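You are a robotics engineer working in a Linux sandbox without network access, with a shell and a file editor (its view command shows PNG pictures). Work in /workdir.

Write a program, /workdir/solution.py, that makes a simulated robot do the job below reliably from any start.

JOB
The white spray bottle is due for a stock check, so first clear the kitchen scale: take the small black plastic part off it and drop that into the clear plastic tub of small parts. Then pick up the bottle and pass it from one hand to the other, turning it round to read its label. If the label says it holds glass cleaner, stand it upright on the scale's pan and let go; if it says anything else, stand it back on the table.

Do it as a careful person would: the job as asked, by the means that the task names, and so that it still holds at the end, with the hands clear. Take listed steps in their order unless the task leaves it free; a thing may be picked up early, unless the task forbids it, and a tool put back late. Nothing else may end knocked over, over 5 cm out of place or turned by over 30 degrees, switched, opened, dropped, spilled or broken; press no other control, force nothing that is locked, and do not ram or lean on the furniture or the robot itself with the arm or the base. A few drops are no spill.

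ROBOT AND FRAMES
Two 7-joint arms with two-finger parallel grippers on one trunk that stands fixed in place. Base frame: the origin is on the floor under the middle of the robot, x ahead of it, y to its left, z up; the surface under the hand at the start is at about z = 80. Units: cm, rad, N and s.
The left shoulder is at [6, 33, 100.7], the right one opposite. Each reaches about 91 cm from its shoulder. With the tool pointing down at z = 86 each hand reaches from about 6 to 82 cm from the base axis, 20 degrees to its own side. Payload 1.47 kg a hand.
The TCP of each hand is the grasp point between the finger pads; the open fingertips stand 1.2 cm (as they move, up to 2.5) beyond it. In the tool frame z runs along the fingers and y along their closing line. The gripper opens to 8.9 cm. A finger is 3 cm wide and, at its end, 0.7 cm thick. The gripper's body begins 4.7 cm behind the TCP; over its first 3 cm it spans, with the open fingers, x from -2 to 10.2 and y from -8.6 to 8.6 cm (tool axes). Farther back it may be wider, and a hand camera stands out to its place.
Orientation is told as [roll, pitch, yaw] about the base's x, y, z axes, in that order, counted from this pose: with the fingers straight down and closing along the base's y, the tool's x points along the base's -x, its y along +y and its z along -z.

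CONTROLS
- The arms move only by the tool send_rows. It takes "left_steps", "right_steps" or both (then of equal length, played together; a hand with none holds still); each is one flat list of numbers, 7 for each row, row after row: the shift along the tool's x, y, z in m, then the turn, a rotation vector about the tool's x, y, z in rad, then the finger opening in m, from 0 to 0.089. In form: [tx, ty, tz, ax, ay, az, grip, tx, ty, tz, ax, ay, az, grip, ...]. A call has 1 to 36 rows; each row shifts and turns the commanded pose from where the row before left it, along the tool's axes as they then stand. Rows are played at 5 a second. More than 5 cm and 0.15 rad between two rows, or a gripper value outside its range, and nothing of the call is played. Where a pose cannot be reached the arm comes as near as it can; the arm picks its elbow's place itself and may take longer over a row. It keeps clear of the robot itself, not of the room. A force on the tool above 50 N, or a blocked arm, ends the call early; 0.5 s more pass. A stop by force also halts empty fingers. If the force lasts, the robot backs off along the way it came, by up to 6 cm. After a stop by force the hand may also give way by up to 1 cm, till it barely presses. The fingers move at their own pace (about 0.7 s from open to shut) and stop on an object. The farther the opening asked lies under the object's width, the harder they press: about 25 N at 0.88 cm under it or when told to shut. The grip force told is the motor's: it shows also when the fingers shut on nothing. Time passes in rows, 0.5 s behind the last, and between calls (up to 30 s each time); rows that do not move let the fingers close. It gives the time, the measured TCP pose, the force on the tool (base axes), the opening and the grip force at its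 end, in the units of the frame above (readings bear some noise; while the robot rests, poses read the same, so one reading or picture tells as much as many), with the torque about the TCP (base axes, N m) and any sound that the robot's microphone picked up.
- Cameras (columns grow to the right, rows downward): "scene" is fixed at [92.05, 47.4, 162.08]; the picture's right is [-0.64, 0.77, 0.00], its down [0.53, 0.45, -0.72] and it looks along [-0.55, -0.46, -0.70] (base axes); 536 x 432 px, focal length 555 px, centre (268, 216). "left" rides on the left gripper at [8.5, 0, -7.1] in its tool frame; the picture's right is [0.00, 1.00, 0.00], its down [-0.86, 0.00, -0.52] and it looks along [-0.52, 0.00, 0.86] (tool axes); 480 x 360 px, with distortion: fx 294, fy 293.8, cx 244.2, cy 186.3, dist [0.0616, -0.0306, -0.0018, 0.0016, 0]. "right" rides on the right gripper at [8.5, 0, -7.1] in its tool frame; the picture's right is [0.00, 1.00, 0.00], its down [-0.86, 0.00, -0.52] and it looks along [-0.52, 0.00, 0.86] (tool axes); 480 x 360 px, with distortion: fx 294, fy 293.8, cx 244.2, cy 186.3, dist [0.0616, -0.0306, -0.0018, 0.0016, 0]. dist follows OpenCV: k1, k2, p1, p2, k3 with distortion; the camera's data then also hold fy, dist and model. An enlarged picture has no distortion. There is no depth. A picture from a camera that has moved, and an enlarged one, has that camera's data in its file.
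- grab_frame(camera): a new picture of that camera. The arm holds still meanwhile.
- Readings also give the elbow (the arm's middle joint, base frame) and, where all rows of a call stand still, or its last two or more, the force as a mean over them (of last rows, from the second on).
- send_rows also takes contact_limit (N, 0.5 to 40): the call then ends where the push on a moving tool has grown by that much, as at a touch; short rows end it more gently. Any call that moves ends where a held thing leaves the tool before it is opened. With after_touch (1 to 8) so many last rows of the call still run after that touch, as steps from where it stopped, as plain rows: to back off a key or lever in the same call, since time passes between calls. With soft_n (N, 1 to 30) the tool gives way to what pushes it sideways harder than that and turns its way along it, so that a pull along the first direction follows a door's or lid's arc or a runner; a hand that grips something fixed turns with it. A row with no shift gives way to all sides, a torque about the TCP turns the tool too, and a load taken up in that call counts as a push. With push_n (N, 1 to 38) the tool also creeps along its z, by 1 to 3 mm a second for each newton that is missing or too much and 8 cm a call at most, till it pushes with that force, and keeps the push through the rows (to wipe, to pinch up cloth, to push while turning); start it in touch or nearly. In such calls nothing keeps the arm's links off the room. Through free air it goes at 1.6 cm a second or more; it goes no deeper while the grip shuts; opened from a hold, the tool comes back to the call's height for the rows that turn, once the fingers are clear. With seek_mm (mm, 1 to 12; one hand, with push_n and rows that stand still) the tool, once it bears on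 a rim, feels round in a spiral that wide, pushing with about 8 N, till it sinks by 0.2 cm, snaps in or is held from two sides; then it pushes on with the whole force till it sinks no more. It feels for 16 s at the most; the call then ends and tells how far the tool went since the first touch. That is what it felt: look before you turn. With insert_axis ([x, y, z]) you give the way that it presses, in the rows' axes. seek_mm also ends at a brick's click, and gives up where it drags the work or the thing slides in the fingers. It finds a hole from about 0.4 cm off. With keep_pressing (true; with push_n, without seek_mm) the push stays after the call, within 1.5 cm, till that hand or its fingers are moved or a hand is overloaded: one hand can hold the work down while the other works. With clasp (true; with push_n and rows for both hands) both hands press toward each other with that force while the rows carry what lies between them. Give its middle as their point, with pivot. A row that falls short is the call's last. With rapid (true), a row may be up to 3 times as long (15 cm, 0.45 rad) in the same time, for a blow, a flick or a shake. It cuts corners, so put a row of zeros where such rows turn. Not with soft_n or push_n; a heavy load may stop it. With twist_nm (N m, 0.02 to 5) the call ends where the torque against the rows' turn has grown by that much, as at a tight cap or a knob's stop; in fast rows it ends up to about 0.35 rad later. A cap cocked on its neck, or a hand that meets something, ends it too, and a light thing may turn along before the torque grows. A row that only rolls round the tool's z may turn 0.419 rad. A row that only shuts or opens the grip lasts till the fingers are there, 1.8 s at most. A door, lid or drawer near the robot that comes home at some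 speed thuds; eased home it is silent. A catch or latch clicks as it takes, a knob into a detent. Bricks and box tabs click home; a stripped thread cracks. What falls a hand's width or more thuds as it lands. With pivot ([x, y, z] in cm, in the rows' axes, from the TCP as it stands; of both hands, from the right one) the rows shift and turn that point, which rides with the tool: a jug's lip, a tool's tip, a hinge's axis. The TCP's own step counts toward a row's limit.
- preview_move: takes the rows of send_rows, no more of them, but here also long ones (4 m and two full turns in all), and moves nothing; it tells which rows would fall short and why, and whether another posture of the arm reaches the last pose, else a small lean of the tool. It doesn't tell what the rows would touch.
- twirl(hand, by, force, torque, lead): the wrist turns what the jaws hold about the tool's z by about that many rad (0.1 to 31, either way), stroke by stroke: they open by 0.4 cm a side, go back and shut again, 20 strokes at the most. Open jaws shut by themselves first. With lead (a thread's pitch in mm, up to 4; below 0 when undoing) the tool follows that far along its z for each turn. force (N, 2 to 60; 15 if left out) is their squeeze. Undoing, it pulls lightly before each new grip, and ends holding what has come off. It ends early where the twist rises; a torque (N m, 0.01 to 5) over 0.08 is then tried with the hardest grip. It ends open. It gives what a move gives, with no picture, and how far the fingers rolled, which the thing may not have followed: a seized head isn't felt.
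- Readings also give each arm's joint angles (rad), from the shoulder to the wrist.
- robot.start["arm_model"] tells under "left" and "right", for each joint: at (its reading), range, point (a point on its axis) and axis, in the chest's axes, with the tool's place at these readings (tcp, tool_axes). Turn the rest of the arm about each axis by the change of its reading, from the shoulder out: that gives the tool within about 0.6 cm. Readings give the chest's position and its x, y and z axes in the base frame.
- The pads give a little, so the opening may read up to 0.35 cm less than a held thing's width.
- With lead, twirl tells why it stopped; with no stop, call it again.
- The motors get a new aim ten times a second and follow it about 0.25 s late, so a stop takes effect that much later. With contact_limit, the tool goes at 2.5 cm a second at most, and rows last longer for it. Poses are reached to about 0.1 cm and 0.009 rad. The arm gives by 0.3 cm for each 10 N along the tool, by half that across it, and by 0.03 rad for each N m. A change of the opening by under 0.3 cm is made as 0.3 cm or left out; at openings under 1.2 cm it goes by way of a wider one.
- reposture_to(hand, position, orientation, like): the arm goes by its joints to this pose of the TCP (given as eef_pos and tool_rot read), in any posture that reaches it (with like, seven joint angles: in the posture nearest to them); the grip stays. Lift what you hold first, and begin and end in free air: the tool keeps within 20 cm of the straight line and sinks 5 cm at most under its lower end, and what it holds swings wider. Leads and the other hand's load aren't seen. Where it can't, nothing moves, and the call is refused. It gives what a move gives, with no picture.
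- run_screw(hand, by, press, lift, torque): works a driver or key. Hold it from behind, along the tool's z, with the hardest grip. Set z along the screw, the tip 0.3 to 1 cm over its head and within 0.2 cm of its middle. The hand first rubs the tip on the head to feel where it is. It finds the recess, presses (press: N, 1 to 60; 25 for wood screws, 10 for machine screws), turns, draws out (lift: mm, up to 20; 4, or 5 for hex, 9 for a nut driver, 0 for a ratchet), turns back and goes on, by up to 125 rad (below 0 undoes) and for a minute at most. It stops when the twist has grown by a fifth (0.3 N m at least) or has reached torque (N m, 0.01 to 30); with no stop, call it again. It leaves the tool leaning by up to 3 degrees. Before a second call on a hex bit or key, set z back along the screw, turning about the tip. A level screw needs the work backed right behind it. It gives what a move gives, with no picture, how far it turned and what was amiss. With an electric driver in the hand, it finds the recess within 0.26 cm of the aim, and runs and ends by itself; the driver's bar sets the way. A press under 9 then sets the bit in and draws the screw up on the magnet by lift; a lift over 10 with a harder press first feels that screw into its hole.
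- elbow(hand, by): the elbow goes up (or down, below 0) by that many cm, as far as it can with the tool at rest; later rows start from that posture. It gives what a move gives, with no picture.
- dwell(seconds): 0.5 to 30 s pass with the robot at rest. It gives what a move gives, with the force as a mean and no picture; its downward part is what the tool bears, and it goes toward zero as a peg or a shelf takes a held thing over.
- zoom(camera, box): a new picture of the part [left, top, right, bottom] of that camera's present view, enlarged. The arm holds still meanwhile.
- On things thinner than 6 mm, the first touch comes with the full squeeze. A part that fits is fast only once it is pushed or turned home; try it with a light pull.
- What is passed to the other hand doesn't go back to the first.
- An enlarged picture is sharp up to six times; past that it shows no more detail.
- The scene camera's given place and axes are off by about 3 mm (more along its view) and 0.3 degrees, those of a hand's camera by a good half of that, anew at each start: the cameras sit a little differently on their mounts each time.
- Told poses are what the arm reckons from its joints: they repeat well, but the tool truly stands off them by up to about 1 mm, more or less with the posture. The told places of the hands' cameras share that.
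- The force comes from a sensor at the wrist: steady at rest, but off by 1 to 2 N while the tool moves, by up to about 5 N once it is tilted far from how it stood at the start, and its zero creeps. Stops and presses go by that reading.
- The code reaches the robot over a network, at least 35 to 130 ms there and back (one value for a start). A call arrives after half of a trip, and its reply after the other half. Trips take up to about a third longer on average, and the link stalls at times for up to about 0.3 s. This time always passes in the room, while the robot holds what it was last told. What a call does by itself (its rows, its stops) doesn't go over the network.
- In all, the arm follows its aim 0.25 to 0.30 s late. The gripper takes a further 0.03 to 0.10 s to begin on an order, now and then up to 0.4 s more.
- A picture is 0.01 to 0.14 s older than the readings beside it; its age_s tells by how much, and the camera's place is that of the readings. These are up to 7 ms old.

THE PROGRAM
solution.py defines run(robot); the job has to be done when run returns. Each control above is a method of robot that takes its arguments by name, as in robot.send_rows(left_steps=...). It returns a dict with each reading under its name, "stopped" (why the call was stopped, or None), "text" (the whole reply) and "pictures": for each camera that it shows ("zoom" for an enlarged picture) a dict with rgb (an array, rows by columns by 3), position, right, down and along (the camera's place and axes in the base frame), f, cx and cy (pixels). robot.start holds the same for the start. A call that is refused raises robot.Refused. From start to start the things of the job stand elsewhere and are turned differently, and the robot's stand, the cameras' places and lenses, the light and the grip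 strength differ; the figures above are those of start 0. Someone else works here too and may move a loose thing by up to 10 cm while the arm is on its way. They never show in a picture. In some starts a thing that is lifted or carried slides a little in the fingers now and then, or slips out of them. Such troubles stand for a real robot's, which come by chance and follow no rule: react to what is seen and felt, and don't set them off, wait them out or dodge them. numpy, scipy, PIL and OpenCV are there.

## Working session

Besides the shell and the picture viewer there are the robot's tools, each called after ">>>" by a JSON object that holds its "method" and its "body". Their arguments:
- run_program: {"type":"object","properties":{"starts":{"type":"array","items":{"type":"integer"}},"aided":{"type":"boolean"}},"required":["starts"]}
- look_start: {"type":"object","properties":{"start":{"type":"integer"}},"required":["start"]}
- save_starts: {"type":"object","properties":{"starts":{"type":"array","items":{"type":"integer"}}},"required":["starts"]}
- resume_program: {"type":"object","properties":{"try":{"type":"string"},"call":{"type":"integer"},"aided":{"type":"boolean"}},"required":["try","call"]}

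Start 0 reads:
t: 0.0
left_eef_pos: [37.26, 11.96, 117.49]
left_tool_rot: [0.0, 0.0, 0.002]
left_force: [0.0, 0.0, 0.0]
left_wrist_torque: [0.0, 0.0, 0.0]
left_grip_width: 8.87
left_grip_force: 0.0
left_joint angles: [0.901, -0.286, -0.241, 1.724, -0.068, 1.696, -2.478]
left_elbow: [4.89, 36.39, 130.2]
right_eef_pos: [36.76, -13.33, 116.63]
right_tool_rot: [-0.004, 0.002, 0.0]
right_force: [0.0, 0.0, 0.0]
right_wrist_torque: [0.0, 0.0, 0.0]
right_grip_width: 8.87
right_grip_force: 0.0
right_joint angles: [1.011, -0.346, -0.333, 1.789, -0.113, 1.682, -2.457]
right_elbow: [4.6, -38.39, 129.89]
chest position: [0.01, -0.01, 100.69]
chest axes: [[1.0, -0.0002, 0.0], [0.0002, 1.0, 0.0], [0.0, 0.0, 1.0]]
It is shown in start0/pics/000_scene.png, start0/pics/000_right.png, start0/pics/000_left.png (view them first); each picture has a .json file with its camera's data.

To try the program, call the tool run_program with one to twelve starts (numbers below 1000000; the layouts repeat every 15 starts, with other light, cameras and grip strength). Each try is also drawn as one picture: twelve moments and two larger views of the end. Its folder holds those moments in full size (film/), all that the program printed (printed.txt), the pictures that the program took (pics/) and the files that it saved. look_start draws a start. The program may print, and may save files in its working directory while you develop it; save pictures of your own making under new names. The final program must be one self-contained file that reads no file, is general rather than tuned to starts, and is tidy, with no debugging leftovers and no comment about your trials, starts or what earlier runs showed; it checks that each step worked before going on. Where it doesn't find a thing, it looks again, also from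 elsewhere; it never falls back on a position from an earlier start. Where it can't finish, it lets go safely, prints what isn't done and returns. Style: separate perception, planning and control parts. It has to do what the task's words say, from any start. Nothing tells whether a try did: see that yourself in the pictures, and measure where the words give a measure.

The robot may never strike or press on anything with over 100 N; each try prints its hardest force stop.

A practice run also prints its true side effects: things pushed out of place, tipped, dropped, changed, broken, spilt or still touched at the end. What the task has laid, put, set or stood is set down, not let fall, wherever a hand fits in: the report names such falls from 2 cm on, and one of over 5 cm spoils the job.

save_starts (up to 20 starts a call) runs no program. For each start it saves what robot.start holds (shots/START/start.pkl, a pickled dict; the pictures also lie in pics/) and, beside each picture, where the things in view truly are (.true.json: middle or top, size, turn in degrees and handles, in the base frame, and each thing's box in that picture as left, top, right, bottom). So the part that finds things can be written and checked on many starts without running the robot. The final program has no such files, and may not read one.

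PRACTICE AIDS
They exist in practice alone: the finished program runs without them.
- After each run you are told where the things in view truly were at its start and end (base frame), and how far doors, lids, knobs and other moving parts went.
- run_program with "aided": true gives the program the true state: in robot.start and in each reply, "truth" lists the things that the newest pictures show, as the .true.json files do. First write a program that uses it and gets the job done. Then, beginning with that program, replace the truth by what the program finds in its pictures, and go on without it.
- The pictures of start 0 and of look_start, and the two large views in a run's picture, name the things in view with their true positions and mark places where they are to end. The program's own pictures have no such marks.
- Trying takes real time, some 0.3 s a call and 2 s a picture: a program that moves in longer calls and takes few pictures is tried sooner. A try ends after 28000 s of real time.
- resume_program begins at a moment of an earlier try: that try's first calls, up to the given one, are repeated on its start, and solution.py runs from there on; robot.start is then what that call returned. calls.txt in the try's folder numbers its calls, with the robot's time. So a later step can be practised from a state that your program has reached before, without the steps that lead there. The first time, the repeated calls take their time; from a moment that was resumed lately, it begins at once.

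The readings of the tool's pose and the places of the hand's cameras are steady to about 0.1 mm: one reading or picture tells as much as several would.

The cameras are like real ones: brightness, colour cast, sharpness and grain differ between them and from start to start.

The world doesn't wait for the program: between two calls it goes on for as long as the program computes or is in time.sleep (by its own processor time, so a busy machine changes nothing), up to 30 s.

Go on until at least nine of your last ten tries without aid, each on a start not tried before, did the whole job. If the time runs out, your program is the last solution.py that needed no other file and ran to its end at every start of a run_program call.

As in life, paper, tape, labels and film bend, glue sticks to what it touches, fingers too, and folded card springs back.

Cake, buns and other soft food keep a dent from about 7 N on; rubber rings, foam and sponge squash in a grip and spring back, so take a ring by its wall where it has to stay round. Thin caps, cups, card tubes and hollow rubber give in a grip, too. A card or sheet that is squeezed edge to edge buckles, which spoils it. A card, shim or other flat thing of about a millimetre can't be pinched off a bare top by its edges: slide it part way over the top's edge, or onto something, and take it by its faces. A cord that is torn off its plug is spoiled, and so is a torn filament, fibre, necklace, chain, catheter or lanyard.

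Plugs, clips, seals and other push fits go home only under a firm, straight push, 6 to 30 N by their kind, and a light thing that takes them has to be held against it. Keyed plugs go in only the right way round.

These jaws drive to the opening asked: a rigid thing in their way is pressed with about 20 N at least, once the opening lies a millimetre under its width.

```bash
cd /workdir; ls -laR . | head -50; nproc; free -g; python3 -c "import numpy, scipy, cv2, PIL; print(numpy.__version__, scipy.__version__, cv2.__version__, PIL.__version__)"; python3 --version
```

```text
.:
total 16
drwxr-xr-x  4 agent agent 4096 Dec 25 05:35 .
drwxr-xr-x 22 root  root  4096 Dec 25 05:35 ..
drwxr-xr-x  2 agent agent 4096 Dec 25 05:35 pics
drwxr-xr-x  3 agent agent 4096 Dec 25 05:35 start0

./pics:
total 8
drwxr-xr-x 2 agent agent 4096 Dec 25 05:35 .
drwxr-xr-x 4 agent agent 4096 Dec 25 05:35 ..

./start0:
total 12
drwxr-xr-x 3 agent agent 4096 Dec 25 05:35 .
drwxr-xr-x 4 agent agent 4096 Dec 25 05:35 ..
drwxr-xr-x 2 agent agent 4096 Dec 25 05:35 pics

./start0/pics:
total 976
drwxr-xr-x 2 agent agent   4096 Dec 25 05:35 .
drwxr-xr-x 3 agent agent   4096 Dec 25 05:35 ..
-rw-r--r-- 1 agent agent    269 Jan  1  1970 000_left.json
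-rw-r--r-- 1 agent agent 263687 Jan  1  1970 000_left.png
-rw-r--r-- 1 agent agent    273 Jan  1  1970 000_right.json
-rw-r--r-- 1 agent agent 291405 Jan  1  1970 000_right.png
-rw-r--r-- 1 agent agent    192 Jan  1  1970 000_scene.json
-rw-r--r-- 1 agent agent 414514 Jan  1  1970 000_scene.png
2
               total        used        free      shared  buff/cache   available
Mem:               3           0           3           0           0           3
Swap:              0           0           0
2.3.5 1.16.1 4.12.0 12.3.0
Python 3.13.15
```

View /workdir/start0/pics/000_scene.png

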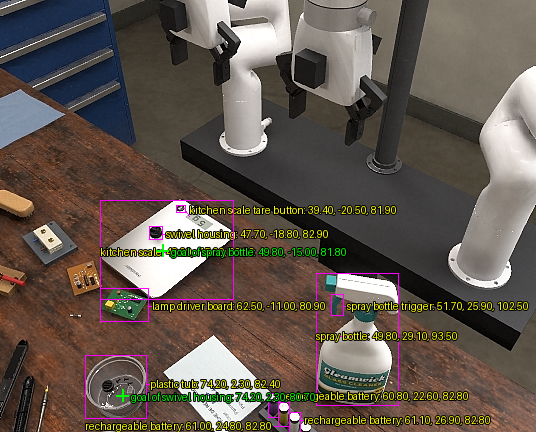

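View /workdir/start0/pics/000_right.png

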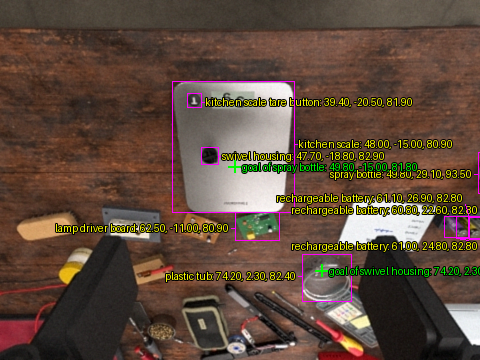

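View /workdir/start0/pics/000_left.png

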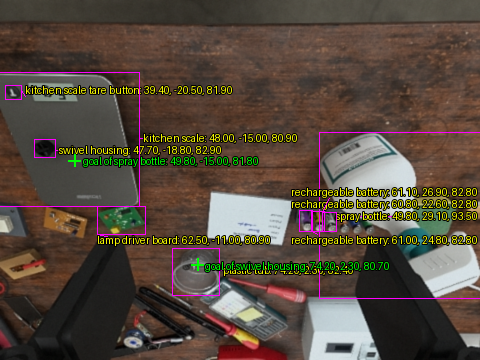

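>>> {"method": "save_starts", "body": {"starts": [0,1,2,3,4,5,6,7,8,9,10,11,12,13,14]}}

```text
shots/0: start.pkl, pics/000_scene.true.json, pics/000_right.true.json, pics/000_left.true.json
shots/1: start.pkl, pics/000_scene.true.json, pics/000_right.true.json, pics/000_left.true.json
shots/2: start.pkl, pics/000_scene.true.json, pics/000_right.true.json, pics/000_left.true.json
shots/3: start.pkl, pics/000_scene.true.json, pics/000_right.true.json, pics/000_left.true.json
shots/4: start.pkl, pics/000_scene.true.json, pics/000_right.true.json, pics/000_left.true.json
shots/5: start.pkl, pics/000_scene.true.json, pics/000_right.true.json, pics/000_left.true.json
shots/6: start.pkl, pics/000_scene.true.json, pics/000_right.true.json, pics/000_left.true.json
shots/7: start.pkl, pics/000_scene.true.json, pics/000_right.true.json, pics/000_left.true.json
shots/8: start.pkl, pics/000_scene.true.json, pics/000_right.true.json, pics/000_left.true.json
shots/9: start.pkl, pics/000_scene.true.json, pics/000_right.true.json, pics/000_left.true.json
shots/10: start.pkl, pics/000_scene.true.json, pics/000_right.true.json, pics/000_left.true.json
shots/11: start.pkl, pics/000_scene.true.json, pics/000_right.true.json, pics/000_left.true.json
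shots/12: start.pkl, pics/000_scene.true.json, pics/000_right.true.json, pics/000_left.true.json
shots/13: start.pkl, pics/000_scene.true.json, pics/000_right.true.json, pics/000_left.true.json
shots/14: start.pkl, pics/000_scene.true.json, pics/000_right.true.json, pics/000_left.true.json
```

```bash
cd /workdir; cat start0/pics/*.json; ls -R shots | head -40
```

```text
{"position": [28.85, 11.96, 124.53], "right": [-0.0029, 1.0, 0.0], "down": [0.8568, 0.0025, 0.5156], "along": [0.5156, 0.0016, -0.8568], "f": 294.0, "cx": 244.2, "cy": 186.3, "fy": 293.8, "dist": [0.0616, -0.0306, -0.0018, 0.0016, 0], "model": "radial", "age_s": 0.114}{"position": [28.38, -13.3, 123.72], "right": [-0.0007, 1.0, -0.0036], "down": [0.8573, 0.0025, 0.5148], "along": [0.5148, -0.0027, -0.8573], "f": 294.0, "cx": 244.2, "cy": 186.3, "fy": 293.8, "dist": [0.0616, -0.0306, -0.0018, 0.0016, 0], "model": "radial", "age_s": 0.12}{"position": [92.05, 47.4, 162.08], "right": [-0.6436, 0.7654, 0.0], "down": [0.534, 0.4491, -0.7163], "along": [-0.5483, -0.461, -0.6977], "f": 554.6, "cx": 268.0, "cy": 216.0, "age_s": 0.12}shots:
0
1
10
11
12
13
14
2
3
4
5
6
7
8
9

shots/0:
pics
start.pkl

shots/0/pics:
000_left.json
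000_left.png
000_left.true.json
000_right.json
000_right.png
000_right.true.json
000_scene.json
000_scene.png
000_scene.true.json

shots/1:
pics
start.pkl

shots/1/pics:
000_left.json
000_left.png
000_left.true.json
```

```bash
cd /workdir; cat shots/0/pics/000_scene.true.json; echo; cat shots/0/pics/000_left.true.json; echo; python3 -c "
import pickle
s=pickle.load(open('shots/0/start.pkl','rb'))
for k,v in s.items():
    if k=='pictures':
        for c,p in v.items(): print(c,{a:(b.shape if a=='rgb' else b) for a,b in p.items()})
    else: print(k,repr(v))
"
```

```text
{"time_s": 0.0, "things": [{"name": "swivel housing", "centre": [47.7, -18.8, 82.9], "size": [2.5, 2.5, 2.3], "yaw": -74.0, "tilt": 0, "foot_top_z": [81.8, 84.1], "box": [149, 226, 162, 239]}, {"name": "plastic tub", "centre": [74.2, 2.3, 82.4], "size": [8.6, 8.6, 4.7], "yaw": -137.0, "tilt": 0, "foot_top_z": [80.0, 84.7], "box": [85, 355, 146, 418]}, {"name": "spray bottle", "centre": [49.8, 29.1, 93.5], "size": [11.1, 5.8, 27.0], "yaw": 121.0, "tilt": 0, "foot_top_z": [80.0, 107.0], "box": [316, 273, 398, 405]}, {"name": "kitchen scale pan", "top": [49.8, -15.0, 81.8], "size": [14.6, 14.0], "yaw": -90.0}, {"name": "spray bottle trigger", "centre": [51.7, 25.9, 102.5], "handles": [[52.1, 25.3, 102.0]], "moves": "turns", "axis": [0.86, 0.51, 0.0], "pivot": [51.5, 26.3, 104.8], "now": -0.0, "shut_open": [0.0, 20.0], "box": [331, 294, 343, 315]}, {"name": "kitchen scale tare button", "centre": [39.4, -20.5, 81.9], "handles": [[39.4, -20.5, 82.1]], "moves": "slides", "axis": [0.0, 0.0, -1.0], "now": -0.0, "shut_open": [0.0, 0.2], "box": [176, 205, 185, 212]}, {"name": "kitchen scale", "centre": [48.0, -15.0, 80.9], "size": [17.0, 22.0, 1.8], "yaw": -90.0, "tilt": 0, "foot_top_z": [80.0, 81.8], "box": [100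, 200, 233, 299]}, {"name": "rechargeable battery", "centre": [60.8, 22.6, 82.8], "size": [1.4, 1.4, 5.0], "yaw": -15.0, "tilt": 0, "foot_top_z": [80.3, 85.3], "box": [268, 393, 278, 417]}, {"name": "rechargeable battery", "centre": [61.0, 24.8, 82.8], "size": [1.4, 1.4, 5.0], "yaw": -38.0, "tilt": 0, "foot_top_z": [80.3, 85.3], "box": [278, 402, 289, 426]}, {"name": "lamp driver board", "centre": [62.5, -11.0, 80.9], "size": [7.0, 5.0, 1.9], "yaw": -71.0, "tilt": 0, "foot_top_z": [80.0, 81.9], "box": [100, 288, 148, 321]}, {"name": "rechargeable battery", "centre": [61.1, 26.9, 82.8], "size": [1.4, 1.4, 5.0], "yaw": -61.0, "tilt": 0, "foot_top_z": [80.3, 85.3], "box": [289, 412, 300, 432]}]}
{"time_s": 0.0, "things": [{"name": "swivel housing", "centre": [47.7, -18.8, 82.9], "size": [2.5, 2.5, 2.3], "yaw": -74.0, "tilt": 0, "foot_top_z": [81.8, 84.1], "box": [34, 139, 55, 157]}, {"name": "plastic tub", "centre": [74.2, 2.3, 82.4], "size": [8.6, 8.6, 4.7], "yaw": -137.0, "tilt": 0, "foot_top_z": [80.0, 84.7], "box": [172, 248, 219, 295]}, {"name": "spray bottle", "centre": [49.8, 29.1, 93.5], "size": [11.1, 5.8, 27.0], "yaw": 121.0, "tilt": 0, "foot_top_z": [80.0, 107.0], "box": [319, 132, 480, 298]}, {"name": "kitchen scale pan", "top": [49.8, -15.0, 81.8], "size": [14.6, 14.0], "yaw": -90.0}, {"name": "spray bottle trigger", "centre": [51.7, 25.9, 102.5], "handles": [[52.1, 25.3, 102.0]], "moves": "turns", "axis": [0.86, 0.51, 0.0], "pivot": [51.5, 26.3, 104.8], "now": -0.0, "shut_open": [0.0, 20.0]}, {"name": "kitchen scale tare button", "centre": [39.4, -20.5, 81.9], "handles": [[39.4, -20.5, 82.1]], "moves": "slides", "axis": [0.0, 0.0, -1.0], "now": -0.0, "shut_open": [0.0, 0.2], "box": [5, 85, 21, 99]}, {"name": "kitchen scale", "centre": [48.0, -15.0, 80.9], "size":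 [17.0, 22.0, 1.8], "yaw": -90.0, "tilt": 0, "foot_top_z": [80.0, 81.8], "box": [-8, 72, 139, 206]}, {"name": "rechargeable battery", "centre": [60.8, 22.6, 82.8], "size": [1.4, 1.4, 5.0], "yaw": -15.0, "tilt": 0, "foot_top_z": [80.3, 85.3], "box": [299, 210, 312, 231]}, {"name": "rechargeable battery", "centre": [61.0, 24.8, 82.8], "size": [1.4, 1.4, 5.0], "yaw": -38.0, "tilt": 0, "foot_top_z": [80.3, 85.3], "box": [311, 211, 324, 231]}, {"name": "lamp driver board", "centre": [62.5, -11.0, 80.9], "size": [7.0, 5.0, 1.9], "yaw": -71.0, "tilt": 0, "foot_top_z": [80.0, 81.9], "box": [97, 206, 145, 234]}, {"name": "rechargeable battery", "centre": [61.1, 26.9, 82.8], "size": [1.4, 1.4, 5.0], "yaw": -61.0, "tilt": 0, "foot_top_z": [80.3, 85.3], "box": [322, 212, 336, 231]}]}
stopped None
text 't: 0.0\nleft_eef_pos: [37.26, 11.96, 117.49]\nleft_tool_rot: [0.0, 0.0, 0.002]\nleft_force: [0.0, 0.0, 0.0]\nleft_wrist_torque: [0.0, 0.0, 0.0]\nleft_grip_width: 8.87\nleft_grip_force: 0.0\nleft_joint angles: [0.901, -0.286, -0.241, 1.724, -0.068, 1.696, -2.478]\nleft_elbow: [4.89, 36.39, 130.2]\nright_eef_pos: [36.76, -13.33, 116.63]\nright_tool_rot: [-0.004, 0.002, 0.0]\nright_force: [0.0, 0.0, 0.0]\nright_wrist_torque: [0.0, 0.0, 0.0]\nright_grip_width: 8.87\nright_grip_force: 0.0\nright_joint angles: [1.011, -0.346, -0.333, 1.789, -0.113, 1.682, -2.457]\nright_elbow: [4.6, -38.39, 129.89]\nchest position: [0.01, -0.01, 100.69]\nchest axes: [[1.0, -0.0002, 0.0], [0.0002, 1.0, 0.0], [0.0, 0.0, 1.0]]'
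t 0.0
left_eef_pos [37.26, 11.96, 117.49]
left_tool_rot [0.0, 0.0, 0.002]
left_force [0.0, 0.0, 0.0]
left_wrist_torque [0.0, 0.0, 0.0]
left_grip_width 8.87
left_grip_force 0.0
left_joint angles [0.901, -0.286, -0.241, 1.724, -0.068, 1.696, -2.478]
left_elbow [4.89, 36.39, 130.2]
right_eef_pos [36.76, -13.33, 116.63]
right_tool_rot [-0.004, 0.002, 0.0]
right_force [0.0, 0.0, 0.0]
right_wrist_torque [0.0, 0.0, 0.0]
right_grip_width 8.87
right_grip_force 0.0
right_joint angles [1.011, -0.346, -0.333, 1.789, -0.113, 1.682, -2.457]
right_elbow [4.6, -38.39, 129.89]
chest position [0.01, -0.01, 100.69]
chest axes [[1.0, -0.0002, 0.0], [0.0002, 1.0, 0.0], [0.0, 0.0, 1.0]]
scene {'position': array([ 92.05,  47.4 , 162.08]), 'right': array([-0.6436,  0.7654,  0.    ]), 'down': array([ 0.534 ,  0.4491, -0.7163]), 'along': array([-0.5483, -0.461 , -0.6977]), 'f': 554.6, 'cx': 268.0, 'cy': 216.0, 'age_s': 0.12, 'rgb': (432, 536, 3)}
right {'position': array([ 28.38, -13.3 , 123.72]), 'right': array([-7.0e-04,  1.0e+00, -3.6e-03]), 'down': array([0.8573, 0.0025, 0.5148]), 'along': array([ 0.5148, -0.0027, -0.8573]), 'f': 294.0, 'cx': 244.2, 'cy': 186.3, 'fy': 293.8, 'dist': array([ 0.0616, -0.0306, -0.0018,  0.0016,  0.    ]), 'model': 'radial', 'age_s': 0.12, 'rgb': (360, 480, 3)}
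left {'position': array([ 28.85,  11.96, 124.53]), 'right': array([-0.0029,  1.    ,  0.    ]), 'down': array([0.8568, 0.0025, 0.5156]), 'along': array([ 0.5156,  0.0016, -0.8568]), 'f': 294.0, 'cx': 244.2, 'cy': 186.3, 'fy': 293.8, 'dist': array([ 0.0616, -0.0306, -0.0018,  0.0016,  0.    ]), 'model': 'radial', 'age_s': 0.114, 'rgb': (360, 480, 3)}
arm_model {'left': {'at': [0.90129, -0.28693, -0.24173, 1.72456, -0.06807, 1.69663, -2.47924], 'range': [[-3.05433, 3.05433], [-2.02458, 2.05949], [-3.05433, 3.05433], [-0.05236, 3.15905], [-3.05433, 3.05433], [-1.65806, 3.10669], [-3.05433, 3.05433]], 'point': [[6.0, 33.0, 0.0], [6.0, 33.0, 0.0], [0.85, 39.5, 28.1], [4.87, 36.45, 29.54], [31.27, 16.61, 41.48], [31.27, 16.61, 41.48], [37.27, 11.95, 31.78]], 'axis': [[0.0, 0.0, -1.0], [0.7841, 0.6206, 0.0], [0.1757, -0.2219, -0.9591], [0.6188, 0.7826, -0.0678], [-0.7835, 0.6088, -0.1246], [0.6136, 0.7896, -0.0002], [0.0008, -0.0004, 1.0]], 'slides': [False, False, False, False, False, False, False], 'tcp': [37.25, 11.95, 16.8], 'tool_axes': [[-1.0, -0.0018, 0.0008], [-0.0018, 1.0, 0.0004], [-0.0008, 0.0004, -1.0]]}, 'right': {'at': [1.01124, -0.34627, -0.33283, 1.78949, -0.1131, 1.6832, -2.45707], 'range': [[-3.05433, 3.05433], [-2.02458, 2.05949], [-3.05433, 3.05433], [-0.05236, 3.15905], [-3.05433, 3.05433], [-1.65806, 3.10669], [-3.05433, 3.05433]], 'point': [[6.0, -33.0, 0.0], [6.0, -33.0, 0.0], [0.72, -41.43, 27.56], [4.65, -38.38, 29.25], [30.92, -18.05, 40.64], [30.92, -18.05, 40.64], [36.8, -13.28, 30.91]], 'axis': [[0.0, 0.0, 1.0], [-0.8475, 0.5308, 0.0], [-0.1801, -0.2876, 0.9407], [-0.6378, 0.7622, 0.1109], [0.7701, 0.6286, 0.1091], [-0.6322, 0.7748, -0.0014], [-0.0016, -0.003, -1.0]], 'slides': [False, False, False, False, False, False, False], 'tcp': [36.77, -13.33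, 15.93], 'tool_axes': [[-1.0, 0.0001, 0.0016], [0.0001, 1.0, -0.003], [-0.0016, -0.003, -1.0]]}}
```

```bash
cd /workdir; mkdir -p view; cat > mont.py <<'E'
import sys, cv2, numpy as np
def mont(files, cols, out, scale=1.0, labels=None):
    ims=[cv2.imread(f) if isinstance(f,str) else f for f in files]
    h=max(i.shape[0] for i in ims); w=max(i.shape[1] for i in ims)
    rows=(len(ims)+cols-1)//cols
    M=np.zeros((rows*h,cols*w,3),np.uint8)
    for k,i in enumerate(ims):
        if i.ndim==2: i=cv2.cvtColor(i,cv2.COLOR_GRAY2BGR)
        i=i.copy()
        if labels: cv2.putText(i,str(labels[k]),(4,16),cv2.FONT_HERSHEY_SIMPLEX,0.55,(0,255,255),2)
        M[(k//cols)*h:(k//cols)*h+i.shape[0],(k%cols)*w:(k%cols)*w+i.shape[1]]=i
    if scale!=1: M=cv2.resize(M,None,fx=scale,fy=scale,interpolation=cv2.INTER_AREA if scale<1 else cv2.INTER_CUBIC)
    cv2.imwrite(out,M)
if __name__=='__main__':
    mont(sys.argv[4:],int(sys.argv[2]),sys.argv[1],float(sys.argv[3]),labels=[f.split('/')[-1][:-4] for f in sys.argv[4:]])
E
python3 -c "
from mont import mont
for c in ['scene','left','right']:
    mont([f'shots/{i}/pics/000_{c}.png' for i in range(9)],3,f'view/{c}_a.png',labels=range(9))
    mont([f'shots/{i}/pics/000_{c}.png' for i in range(9,15)],3,f'view/{c}_b.png',labels=range(9,15))
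"
```

```text
(no output)
```

View /workdir/view/scene_a.png

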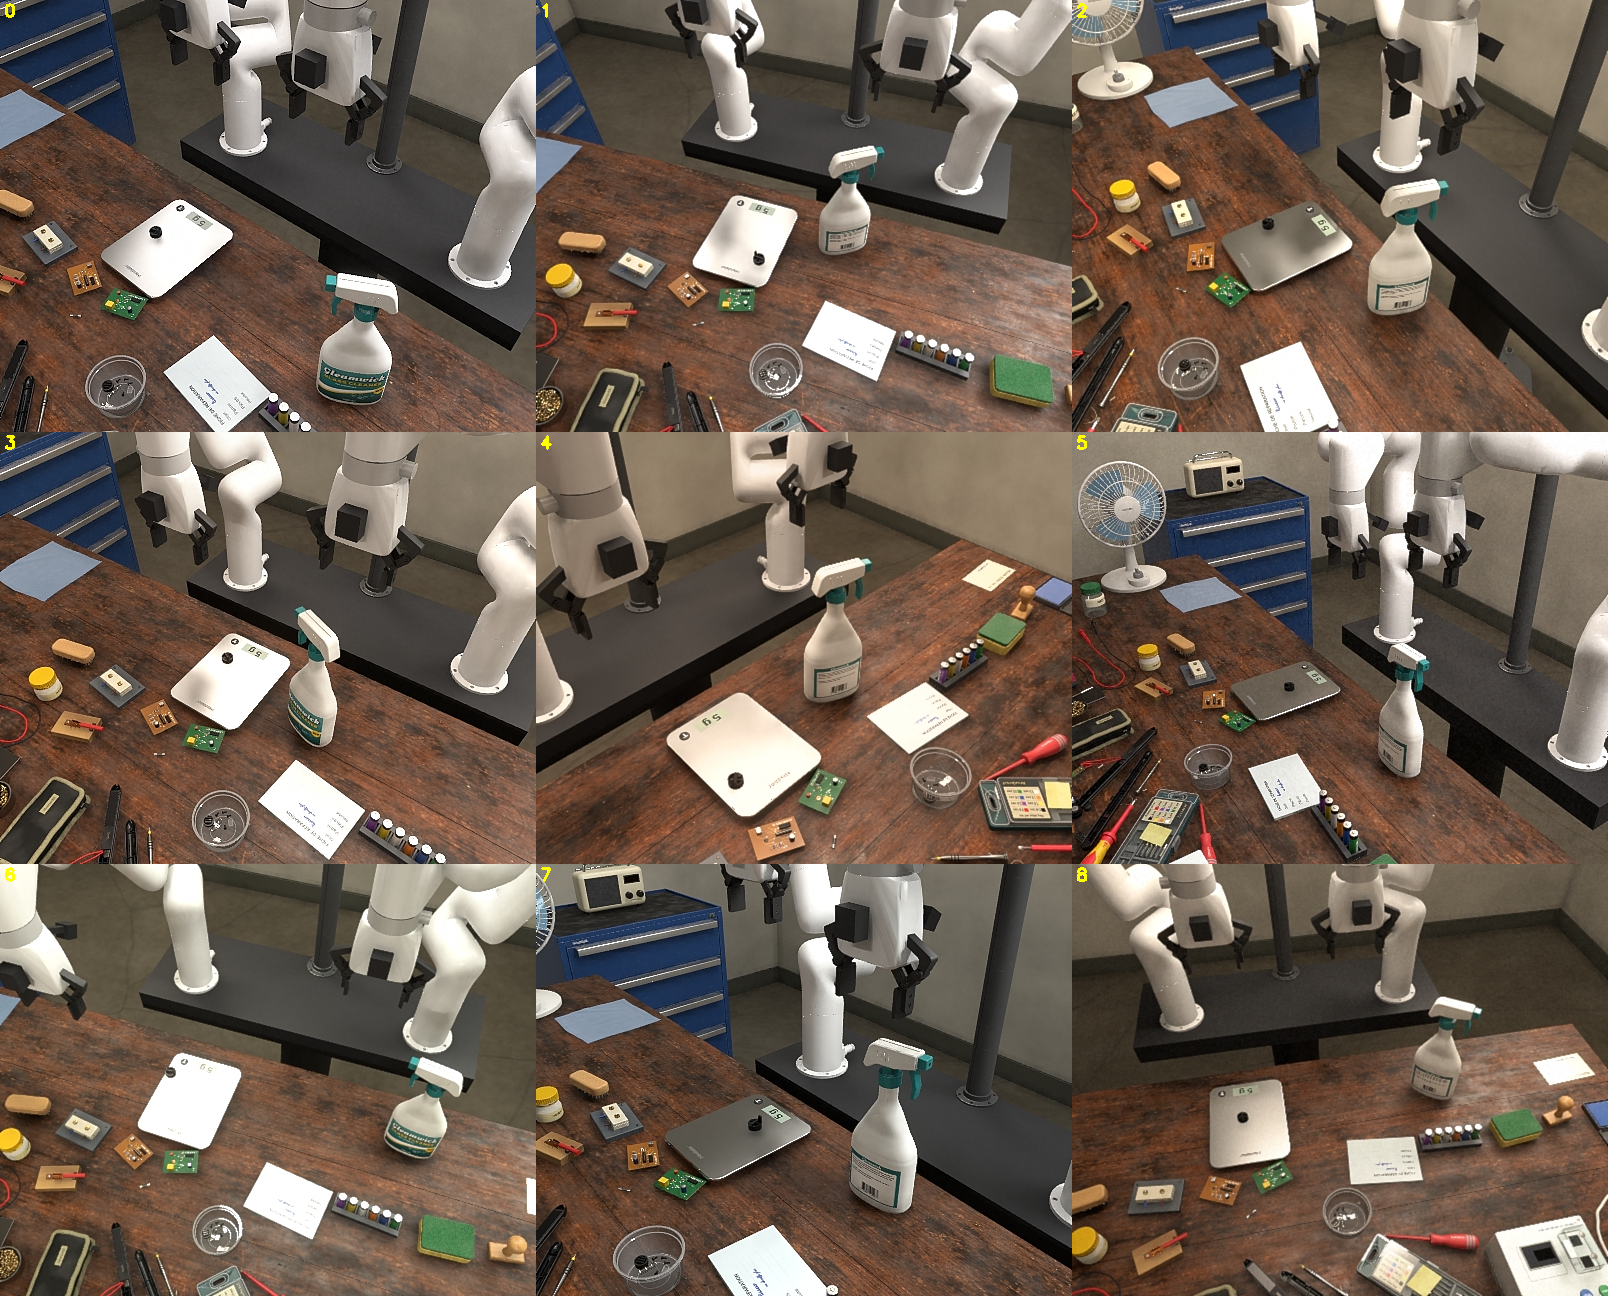

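View /workdir/view/scene_b.png

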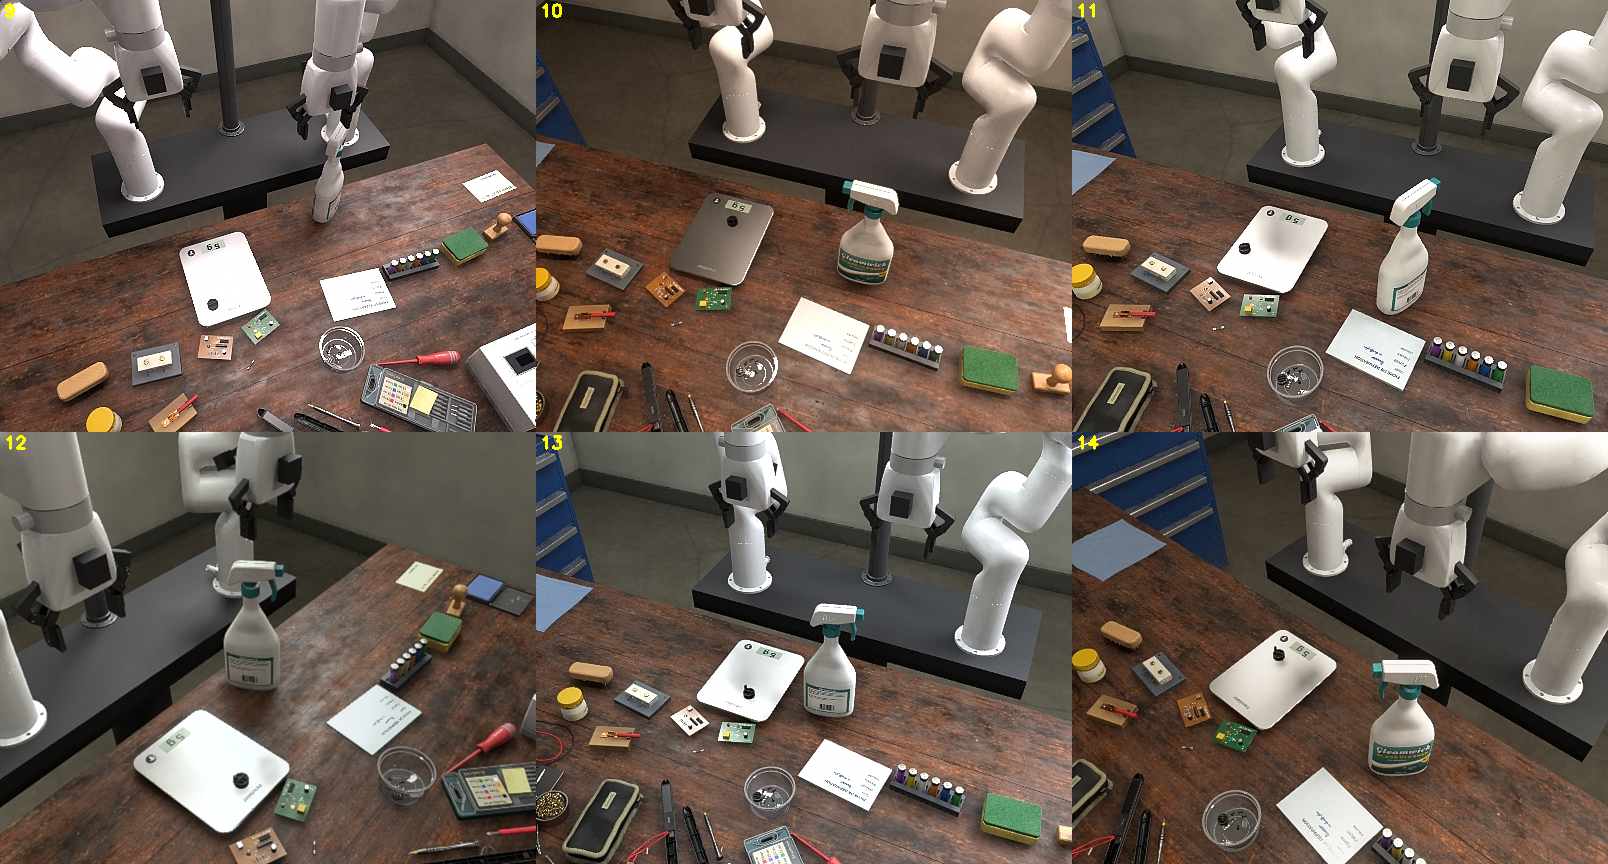

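```bash
cd /workdir; python3 -c "
import json,pickle
for i in range(15):
    T={}
    for c in ['scene','left','right']:
        for t in json.load(open(f'shots/{i}/pics/000_{c}.true.json'))['things']:
            T.setdefault((t['name'],tuple(t.get('centre',t.get('top')))),[t,''])[1]+=c[0]
    s=pickle.load(open(f'shots/{i}/start.pkl','rb'))
    print('==',i,s['left_eef_pos'],s['right_eef_pos'],s['chest position'],s['pictures']['scene']['position'])
    for k in sorted(T):
        t,c=T[k]
        if 'battery' in k[0] or 'tare' in k[0] or 'trigger' in k[0]: continue
        print('  ',k[0],k[1],t.get('size'),t.get('yaw'),t.get('foot_top_z'),c)
"
```

```text
== 0 [37.26, 11.96, 117.49] [36.76, -13.33, 116.63] [0.01, -0.01, 100.69] [ 92.05  47.4  162.08]
   kitchen scale (48.0, -15.0, 80.9) [17.0, 22.0, 1.8] -90.0 [80.0, 81.8] slr
   kitchen scale pan (49.8, -15.0, 81.8) [14.6, 14.0] -90.0 None slr
   lamp driver board (62.5, -11.0, 80.9) [7.0, 5.0, 1.9] -71.0 [80.0, 81.9] slr
   plastic tub (74.2, 2.3, 82.4) [8.6, 8.6, 4.7] -137.0 [80.0, 84.7] slr
   spray bottle (49.8, 29.1, 93.5) [11.1, 5.8, 27.0] 121.0 [80.0, 107.0] slr
   swivel housing (47.7, -18.8, 82.9) [2.5, 2.5, 2.3] -74.0 [81.8, 84.1] slr
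== 1 [35.35, 16.85, 116.08] [34.61, -18.27, 116.73] [0.01, -0.0, 100.68] [100.02  21.14 159.42]
   kitchen scale (48.0, -10.0, 80.9) [17.0, 22.0, 1.8] -90.0 [80.0, 81.8] slr
   kitchen scale pan (49.8, -10.0, 81.8) [14.6, 14.0] -90.0 None slr
   plastic tub (74.2, 7.3, 82.4) [8.6, 8.6, 4.7] -137.0 [80.0, 84.7] slr
   slotted terminal screw (62.7, -27.4, 82.8) None None None slr
   spray bottle (41.6, 10.3, 93.5) [11.1, 5.8, 27.0] -57.0 [80.0, 107.0] slr
   swivel housing (53.0, -5.0, 82.9) [2.5, 2.5, 2.3] 84.0 [81.8, 84.1] slr
== 2 [38.07, 9.14, 118.28] [37.71, -26.74, 108.43] [0.0, -0.01, 100.69] [ 77.8   51.08 154.81]
   cleaning brush (61.5, -48.0, 81.7) [9.5, 3.6, 3.4] -78.0 [80.0, 83.4] slr
   cross-head terminal screw (62.3, -35.6, 82.8) None None None slr
   kitchen scale (48.0, -15.0, 80.9) [17.0, 22.0, 1.8] -90.0 [80.0, 81.8] slr
   kitchen scale pan (49.8, -15.0, 81.8) [14.6, 14.0] -90.0 None slr
   lamp driver board (62.5, -11.0, 80.9) [7.0, 5.0, 1.9] -71.0 [80.0, 81.9] slr
   plastic tub (74.2, 2.3, 82.4) [8.6, 8.6, 4.7] -137.0 [80.0, 84.7] slr
   radio board (63.5, -21.5, 80.9) [7.0, 5.0, 1.9] -114.0 [80.0, 81.9] slr
   slotted terminal screw (62.7, -32.4, 82.8) None None None slr
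   sooted glass fuse (69.6, -15.8, 80.3) [2.0, 0.5, 0.5] -55.0 [80.0, 80.5] slr
   spray bottle (37.8, 7.9, 93.5) [11.1, 5.8, 27.0] -22.0 [80.0, 107.0] slr
   stripped cable end (73.1, -30.7, 82.0) [6.6, 0.8, 0.8] -70.0 [81.6, 82.4] slr
   swivel housing (49.0, -20.9, 82.9) [2.5, 2.5, 2.3] -60.0 [81.8, 84.1] slr
   terminal block (62.5, -34.0, 81.3) [10.0, 7.0, 2.6] -97.0 [80.0, 82.6] slr
== 3 [37.57, 10.95, 114.51] [41.27, -20.82, 108.75] [-0.01, -0.02, 100.7] [ 91.77  31.08 155.98]
   cleaning brush (56.5, -43.0, 81.7) [9.5, 3.6, 3.4] -78.0 [80.0, 83.4] slr
   cross-head terminal screw (57.3, -30.6, 82.8) None None None slr
   kitchen scale (43.0, -10.0, 80.9) [17.0, 22.0, 1.8] -90.0 [80.0, 81.8] slr
   kitchen scale pan (44.8, -10.0, 81.8) [14.6, 14.0] -90.0 None slr
   lamp driver board (57.5, -6.0, 80.9) [7.0, 5.0, 1.9] -71.0 [80.0, 81.9] slr
   lid (66.0, -40.0, 84.7) [4.8, 4.8, 1.2] -120.0 [84.1, 85.3] slr
   plastic tub (69.2, 7.3, 82.4) [8.6, 8.6, 4.7] -137.0 [80.0, 84.7] slr
   radio board (58.5, -16.5, 80.9) [7.0, 5.0, 1.9] -114.0 [80.0, 81.9] slr
   slotted terminal screw (57.7, -27.4, 82.8) None None None slr
   sooted glass fuse (64.6, -10.8, 80.3) [2.0, 0.5, 0.5] -55.0 [80.0, 80.5] slr
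   spray bottle (43.8, 9.1, 93.5) [11.1, 5.8, 27.0] 67.0 [80.0, 107.0] slr
   stripped cable end (68.1, -25.7, 82.0) [6.6, 0.8, 0.8] -70.0 [81.6, 82.4] slr
   swivel housing (39.7, -13.6, 82.9) [2.5, 2.5, 2.3] -111.0 [81.8, 84.1] slr
   terminal block (57.5, -29.0, 81.3) [10.0, 7.0, 2.6] -97.0 [80.0, 82.6] slr
== 4 [37.04, 12.69, 111.03] [38.35, -25.8, 109.55] [-0.0, 0.01, 100.71] [ 96.93 -48.93 151.69]
   cross-head terminal screw (62.3, -35.6, 82.8) None None None slr
   kitchen scale (48.0, -15.0, 80.9) [17.0, 22.0, 1.8] -90.0 [80.0, 81.8] slr
   kitchen scale pan (49.8, -15.0, 81.8) [14.6, 14.0] -90.0 None slr
   lamp driver board (62.5, -11.0, 80.9) [7.0, 5.0, 1.9] -71.0 [80.0, 81.9] slr
   plastic tub (74.2, 2.3, 82.4) [8.6, 8.6, 4.7] -137.0 [80.0, 84.7] slr
   radio board (63.5, -21.5, 80.9) [7.0, 5.0, 1.9] -114.0 [80.0, 81.9] slr
   repair form pad (62.9, 12.6, 80.3) [14.8, 10.5, 0.6] -97.0 [80.0, 80.6] slr
   slotted terminal screw (62.7, -32.4, 82.8) None None None slr
   spray bottle (47.6, 6.8, 93.5) [11.1, 5.8, 27.0] -112.0 [80.0, 107.0] slr
   swivel housing (52.8, -20.2, 82.9) [2.5, 2.5, 2.3] 141.0 [81.8, 84.1] slr
   terminal block (62.5, -34.0, 81.3) [10.0, 7.0, 2.6] -97.0 [80.0, 82.6] slr
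== 5 [36.45, 14.33, 117.73] [36.71, -13.66, 109.52] [-0.0, -0.01, 100.71] [106.54  90.22 160.07]
   kitchen scale (53.0, -15.0, 80.9) [17.0, 22.0, 1.8] -90.0 [80.0, 81.8] slr
   kitchen scale pan (54.8, -15.0, 81.8) [14.6, 14.0] -90.0 None slr
   lamp driver board (67.5, -11.0, 80.9) [7.0, 5.0, 1.9] -71.0 [80.0, 81.9] slr
   plastic tub (79.2, 2.3, 82.4) [8.6, 8.6, 4.7] -137.0 [80.0, 84.7] slr
   radio board (68.5, -21.5, 80.9) [7.0, 5.0, 1.9] -114.0 [80.0, 81.9] slr
   spray bottle (45.8, 19.4, 93.5) [11.1, 5.8, 27.0] -91.0 [80.0, 107.0] slr
   swivel housing (52.4, -14.2, 82.9) [2.5, 2.5, 2.3] -62.0 [81.8, 84.1] slr
== 6 [34.66, 18.26, 113.22] [54.95, -32.98, 113.18] [-0.0, 0.02, 100.72] [ 98.27  20.4  175.14]
   cable lug block (74.0, -33.0, 81.2) [8.0, 5.0, 2.4] -70.0 [80.0, 82.3] slr
   cleaning brush (61.5, -48.0, 81.7) [9.5, 3.6, 3.4] -78.0 [80.0, 83.4] slr
   cross-head terminal screw (62.3, -35.6, 82.8) None None None slr
   flux jar (71.0, -45.0, 82.5) [5.0, 5.0, 5.0] -120.0 [80.0, 85.0] slr
   kitchen scale (48.0, -15.0, 80.9) [17.0, 22.0, 1.8] -90.0 [80.0, 81.8] slr
   kitchen scale pan (49.8, -15.0, 81.8) [14.6, 14.0] -90.0 None slr
   lid (71.0, -45.0, 84.7) [4.8, 4.8, 1.2] -120.0 [84.1, 85.3] slr
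   plastic tub (74.2, 2.3, 82.4) [8.6, 8.6, 4.7] -137.0 [80.0, 84.7] slr
   radio board (63.5, -21.5, 80.9) [7.0, 5.0, 1.9] -114.0 [80.0, 81.9] slr
   slotted terminal screw (62.7, -32.4, 82.8) None None None slr
   spray bottle (42.7, 32.8, 93.5) [11.1, 5.8, 27.0] 83.0 [80.0, 107.0] slr
   stripped cable end (73.1, -30.7, 82.0) [6.6, 0.8, 0.8] -70.0 [81.6, 82.4] slr
   swivel housing (43.5, -22.0, 82.9) [2.5, 2.5, 2.3] -80.0 [81.8, 84.1] slr
   terminal block (62.5, -34.0, 81.3) [10.0, 7.0, 2.6] -97.0 [80.0, 82.6] slr
== 7 [37.81, 10.06, 113.99] [33.69, -19.9, 118.62] [-0.01, 0.0, 100.72] [ 88.65  54.55 141.22]
   kitchen scale (43.0, -15.0, 80.9) [17.0, 22.0, 1.8] -90.0 [80.0, 81.8] slr
   kitchen scale pan (44.8, -15.0, 81.8) [14.6, 14.0] -90.0 None slr
   lamp driver board (57.5, -11.0, 80.9) [7.0, 5.0, 1.9] -71.0 [80.0, 81.9] slr
   plastic tub (69.2, 2.3, 82.4) [8.6, 8.6, 4.7] -137.0 [80.0, 84.7] slr
   repair form pad (57.9, 12.6, 80.3) [14.8, 10.5, 0.6] -97.0 [80.0, 80.6] slr
   spray bottle (34.9, 11.8, 93.5) [11.1, 5.8, 27.0] -84.0 [80.0, 107.0] slr
   swivel housing (40.0, -14.1, 82.9) [2.5, 2.5, 2.3] 13.0 [81.8, 84.1] slr
== 8 [37.17, 12.22, 112.48] [35.78, -15.97, 111.66] [-0.01, -0.01, 100.71] [112.21  -5.49 162.37]
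   kitchen scale (53.0, -15.0, 80.9) [17.0, 22.0, 1.8] -90.0 [80.0, 81.8] slr
   kitchen scale pan (54.8, -15.0, 81.8) [14.6, 14.0] -90.0 None slr
   lamp driver board (67.5, -11.0, 80.9) [7.0, 5.0, 1.9] -71.0 [80.0, 81.9] slr
   plastic tub (79.2, 2.3, 82.4) [8.6, 8.6, 4.7] -137.0 [80.0, 84.7] slr
   repair form pad (67.9, 12.6, 80.3) [14.8, 10.5, 0.6] -97.0 [80.0, 80.6] slr
   spray bottle (51.0, 29.2, 93.5) [11.1, 5.8, 27.0] -128.0 [80.0, 107.0] slr
   swivel housing (52.5, -16.0, 82.9) [2.5, 2.5, 2.3] -179.0 [81.8, 84.1] slr
== 9 [38.49, 7.41, 110.92] [30.95, -24.02, 117.25] [0.01, -0.01, 100.71] [ 97.51 -27.51 167.07]
   kitchen scale (48.0, -20.0, 80.9) [17.0, 22.0, 1.8] -90.0 [80.0, 81.8] slr
   kitchen scale pan (49.8, -20.0, 81.8) [14.6, 14.0] -90.0 None slr
   plastic tub (74.2, -2.7, 82.4) [8.6, 8.6, 4.7] -137.0 [80.0, 84.7] slr
   repair form pad (62.9, 7.6, 80.3) [14.8, 10.5, 0.6] -97.0 [80.0, 80.6] slr
   spray bottle (37.0, 12.1, 93.5) [11.1, 5.8, 27.0] -48.0 [80.0, 107.0] slr
   swivel housing (54.7, -24.4, 82.9) [2.5, 2.5, 2.3] -87.0 [81.8, 84.1] slr
== 10 [37.96, 9.59, 117.79] [32.94, -21.16, 119.41] [0.01, -0.0, 100.7] [ 98.02  14.1  163.82]
   kitchen scale (48.0, -20.0, 80.9) [17.0, 22.0, 1.8] -90.0 [80.0, 81.8] slr
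   kitchen scale pan (49.8, -20.0, 81.8) [14.6, 14.0] -90.0 None slr
   plastic tub (74.2, -2.7, 82.4) [8.6, 8.6, 4.7] -137.0 [80.0, 84.7] slr
   spray bottle (47.0, 11.2, 93.5) [11.1, 5.8, 27.0] 92.0 [80.0, 107.0] slr
   swivel housing (44.2, -19.4, 82.9) [2.5, 2.5, 2.3] -62.0 [81.8, 84.1] slr
== 11 [37.42, 11.53, 113.24] [32.4, -21.98, 118.89] [0.01, -0.02, 100.71] [107.61  17.86 154.52]
   kitchen scale (48.0, -20.0, 80.9) [17.0, 22.0, 1.8] -90.0 [80.0, 81.8] slr
   kitchen scale pan (49.8, -20.0, 81.8) [14.6, 14.0] -90.0 None slr
   plastic tub (74.2, -2.7, 82.4) [8.6, 8.6, 4.7] -137.0 [80.0, 84.7] slr
   repair form pad (62.9, 7.6, 80.3) [14.8, 10.5, 0.6] -97.0 [80.0, 80.6] slr
   spray bottle (50.4, 8.6, 93.5) [11.1, 5.8, 27.0] -28.0 [80.0, 107.0] slr
   swivel housing (51.7, -25.2, 82.9) [2.5, 2.5, 2.3] -56.0 [81.8, 84.1] slr
== 12 [38.67, 6.23, 112.75] [36.15, -28.93, 110.36] [0.0, 0.02, 100.7] [ 92.22 -59.43 153.48]
   cross-head terminal screw (62.3, -40.6, 82.8) None None None slr
   kitchen scale (48.0, -20.0, 80.9) [17.0, 22.0, 1.8] -90.0 [80.0, 81.8] slr
   kitchen scale pan (49.8, -20.0, 81.8) [14.6, 14.0] -90.0 None slr
   plastic tub (74.2, -2.7, 82.4) [8.6, 8.6, 4.7] -137.0 [80.0, 84.7] slr
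   radio board (63.5, -26.5, 80.9) [7.0, 5.0, 1.9] -114.0 [80.0, 81.9] slr
   repair form pad (62.9, 7.6, 80.3) [14.8, 10.5, 0.6] -97.0 [80.0, 80.6] slr
   slotted terminal screw (62.7, -37.4, 82.8) None None None slr
   spray bottle (38.9, 1.6, 93.5) [11.1, 5.8, 27.0] -152.0 [80.0, 107.0] slr
   swivel housing (54.3, -19.6, 82.9) [2.5, 2.5, 2.3] 91.0 [81.8, 84.1] slr
   terminal block (62.5, -39.0, 81.3) [10.0, 7.0, 2.6] -97.0 [80.0, 82.6] slr
== 13 [35.46, 16.7, 115.35] [36.41, -14.49, 112.63] [0.0, 0.02, 100.71] [129.49  38.18 173.46]
   cross-head terminal screw (62.3, -30.6, 82.8) None None None slr
   kitchen scale (48.0, -10.0, 80.9) [17.0, 22.0, 1.8] -90.0 [80.0, 81.8] slr
   kitchen scale pan (49.8, -10.0, 81.8) [14.6, 14.0] -90.0 None slr
   lamp driver board (62.5, -6.0, 80.9) [7.0, 5.0, 1.9] -71.0 [80.0, 81.9] slr
   plastic tub (74.2, 7.3, 82.4) [8.6, 8.6, 4.7] -137.0 [80.0, 84.7] slr
   radio board (63.5, -16.5, 80.9) [7.0, 5.0, 1.9] -114.0 [80.0, 81.9] slr
   repair form pad (62.9, 17.6, 80.3) [14.8, 10.5, 0.6] -97.0 [80.0, 80.6] slr
   slotted terminal screw (62.7, -27.4, 82.8) None None None slr
   spray bottle (48.0, 8.4, 93.5) [11.1, 5.8, 27.0] -78.0 [80.0, 107.0] slr
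   swivel housing (53.2, -8.0, 82.9) [2.5, 2.5, 2.3] 92.0 [81.8, 84.1] slr
   terminal block (62.5, -29.0, 81.3) [10.0, 7.0, 2.6] -97.0 [80.0, 82.6] slr
== 14 [36.63, 13.88, 108.96] [36.87, -13.3, 118.01] [0.01, -0.0, 100.72] [ 89.82  42.61 160.68]
   kitchen scale (48.0, -10.0, 80.9) [17.0, 22.0, 1.8] -90.0 [80.0, 81.8] slr
   kitchen scale pan (49.8, -10.0, 81.8) [14.6, 14.0] -90.0 None slr
   lamp driver board (62.5, -6.0, 80.9) [7.0, 5.0, 1.9] -71.0 [80.0, 81.9] slr
   plastic tub (74.2, 7.3, 82.4) [8.6, 8.6, 4.7] -137.0 [80.0, 84.7] slr
   repair form pad (62.9, 17.6, 80.3) [14.8, 10.5, 0.6] -97.0 [80.0, 80.6] slr
   spray bottle (47.5, 20.2, 93.5) [11.1, 5.8, 27.0] 133.0 [80.0, 107.0] slr
   swivel housing (43.8, -12.7, 82.9) [2.5, 2.5, 2.3] 108.0 [81.8, 84.1] slr
```

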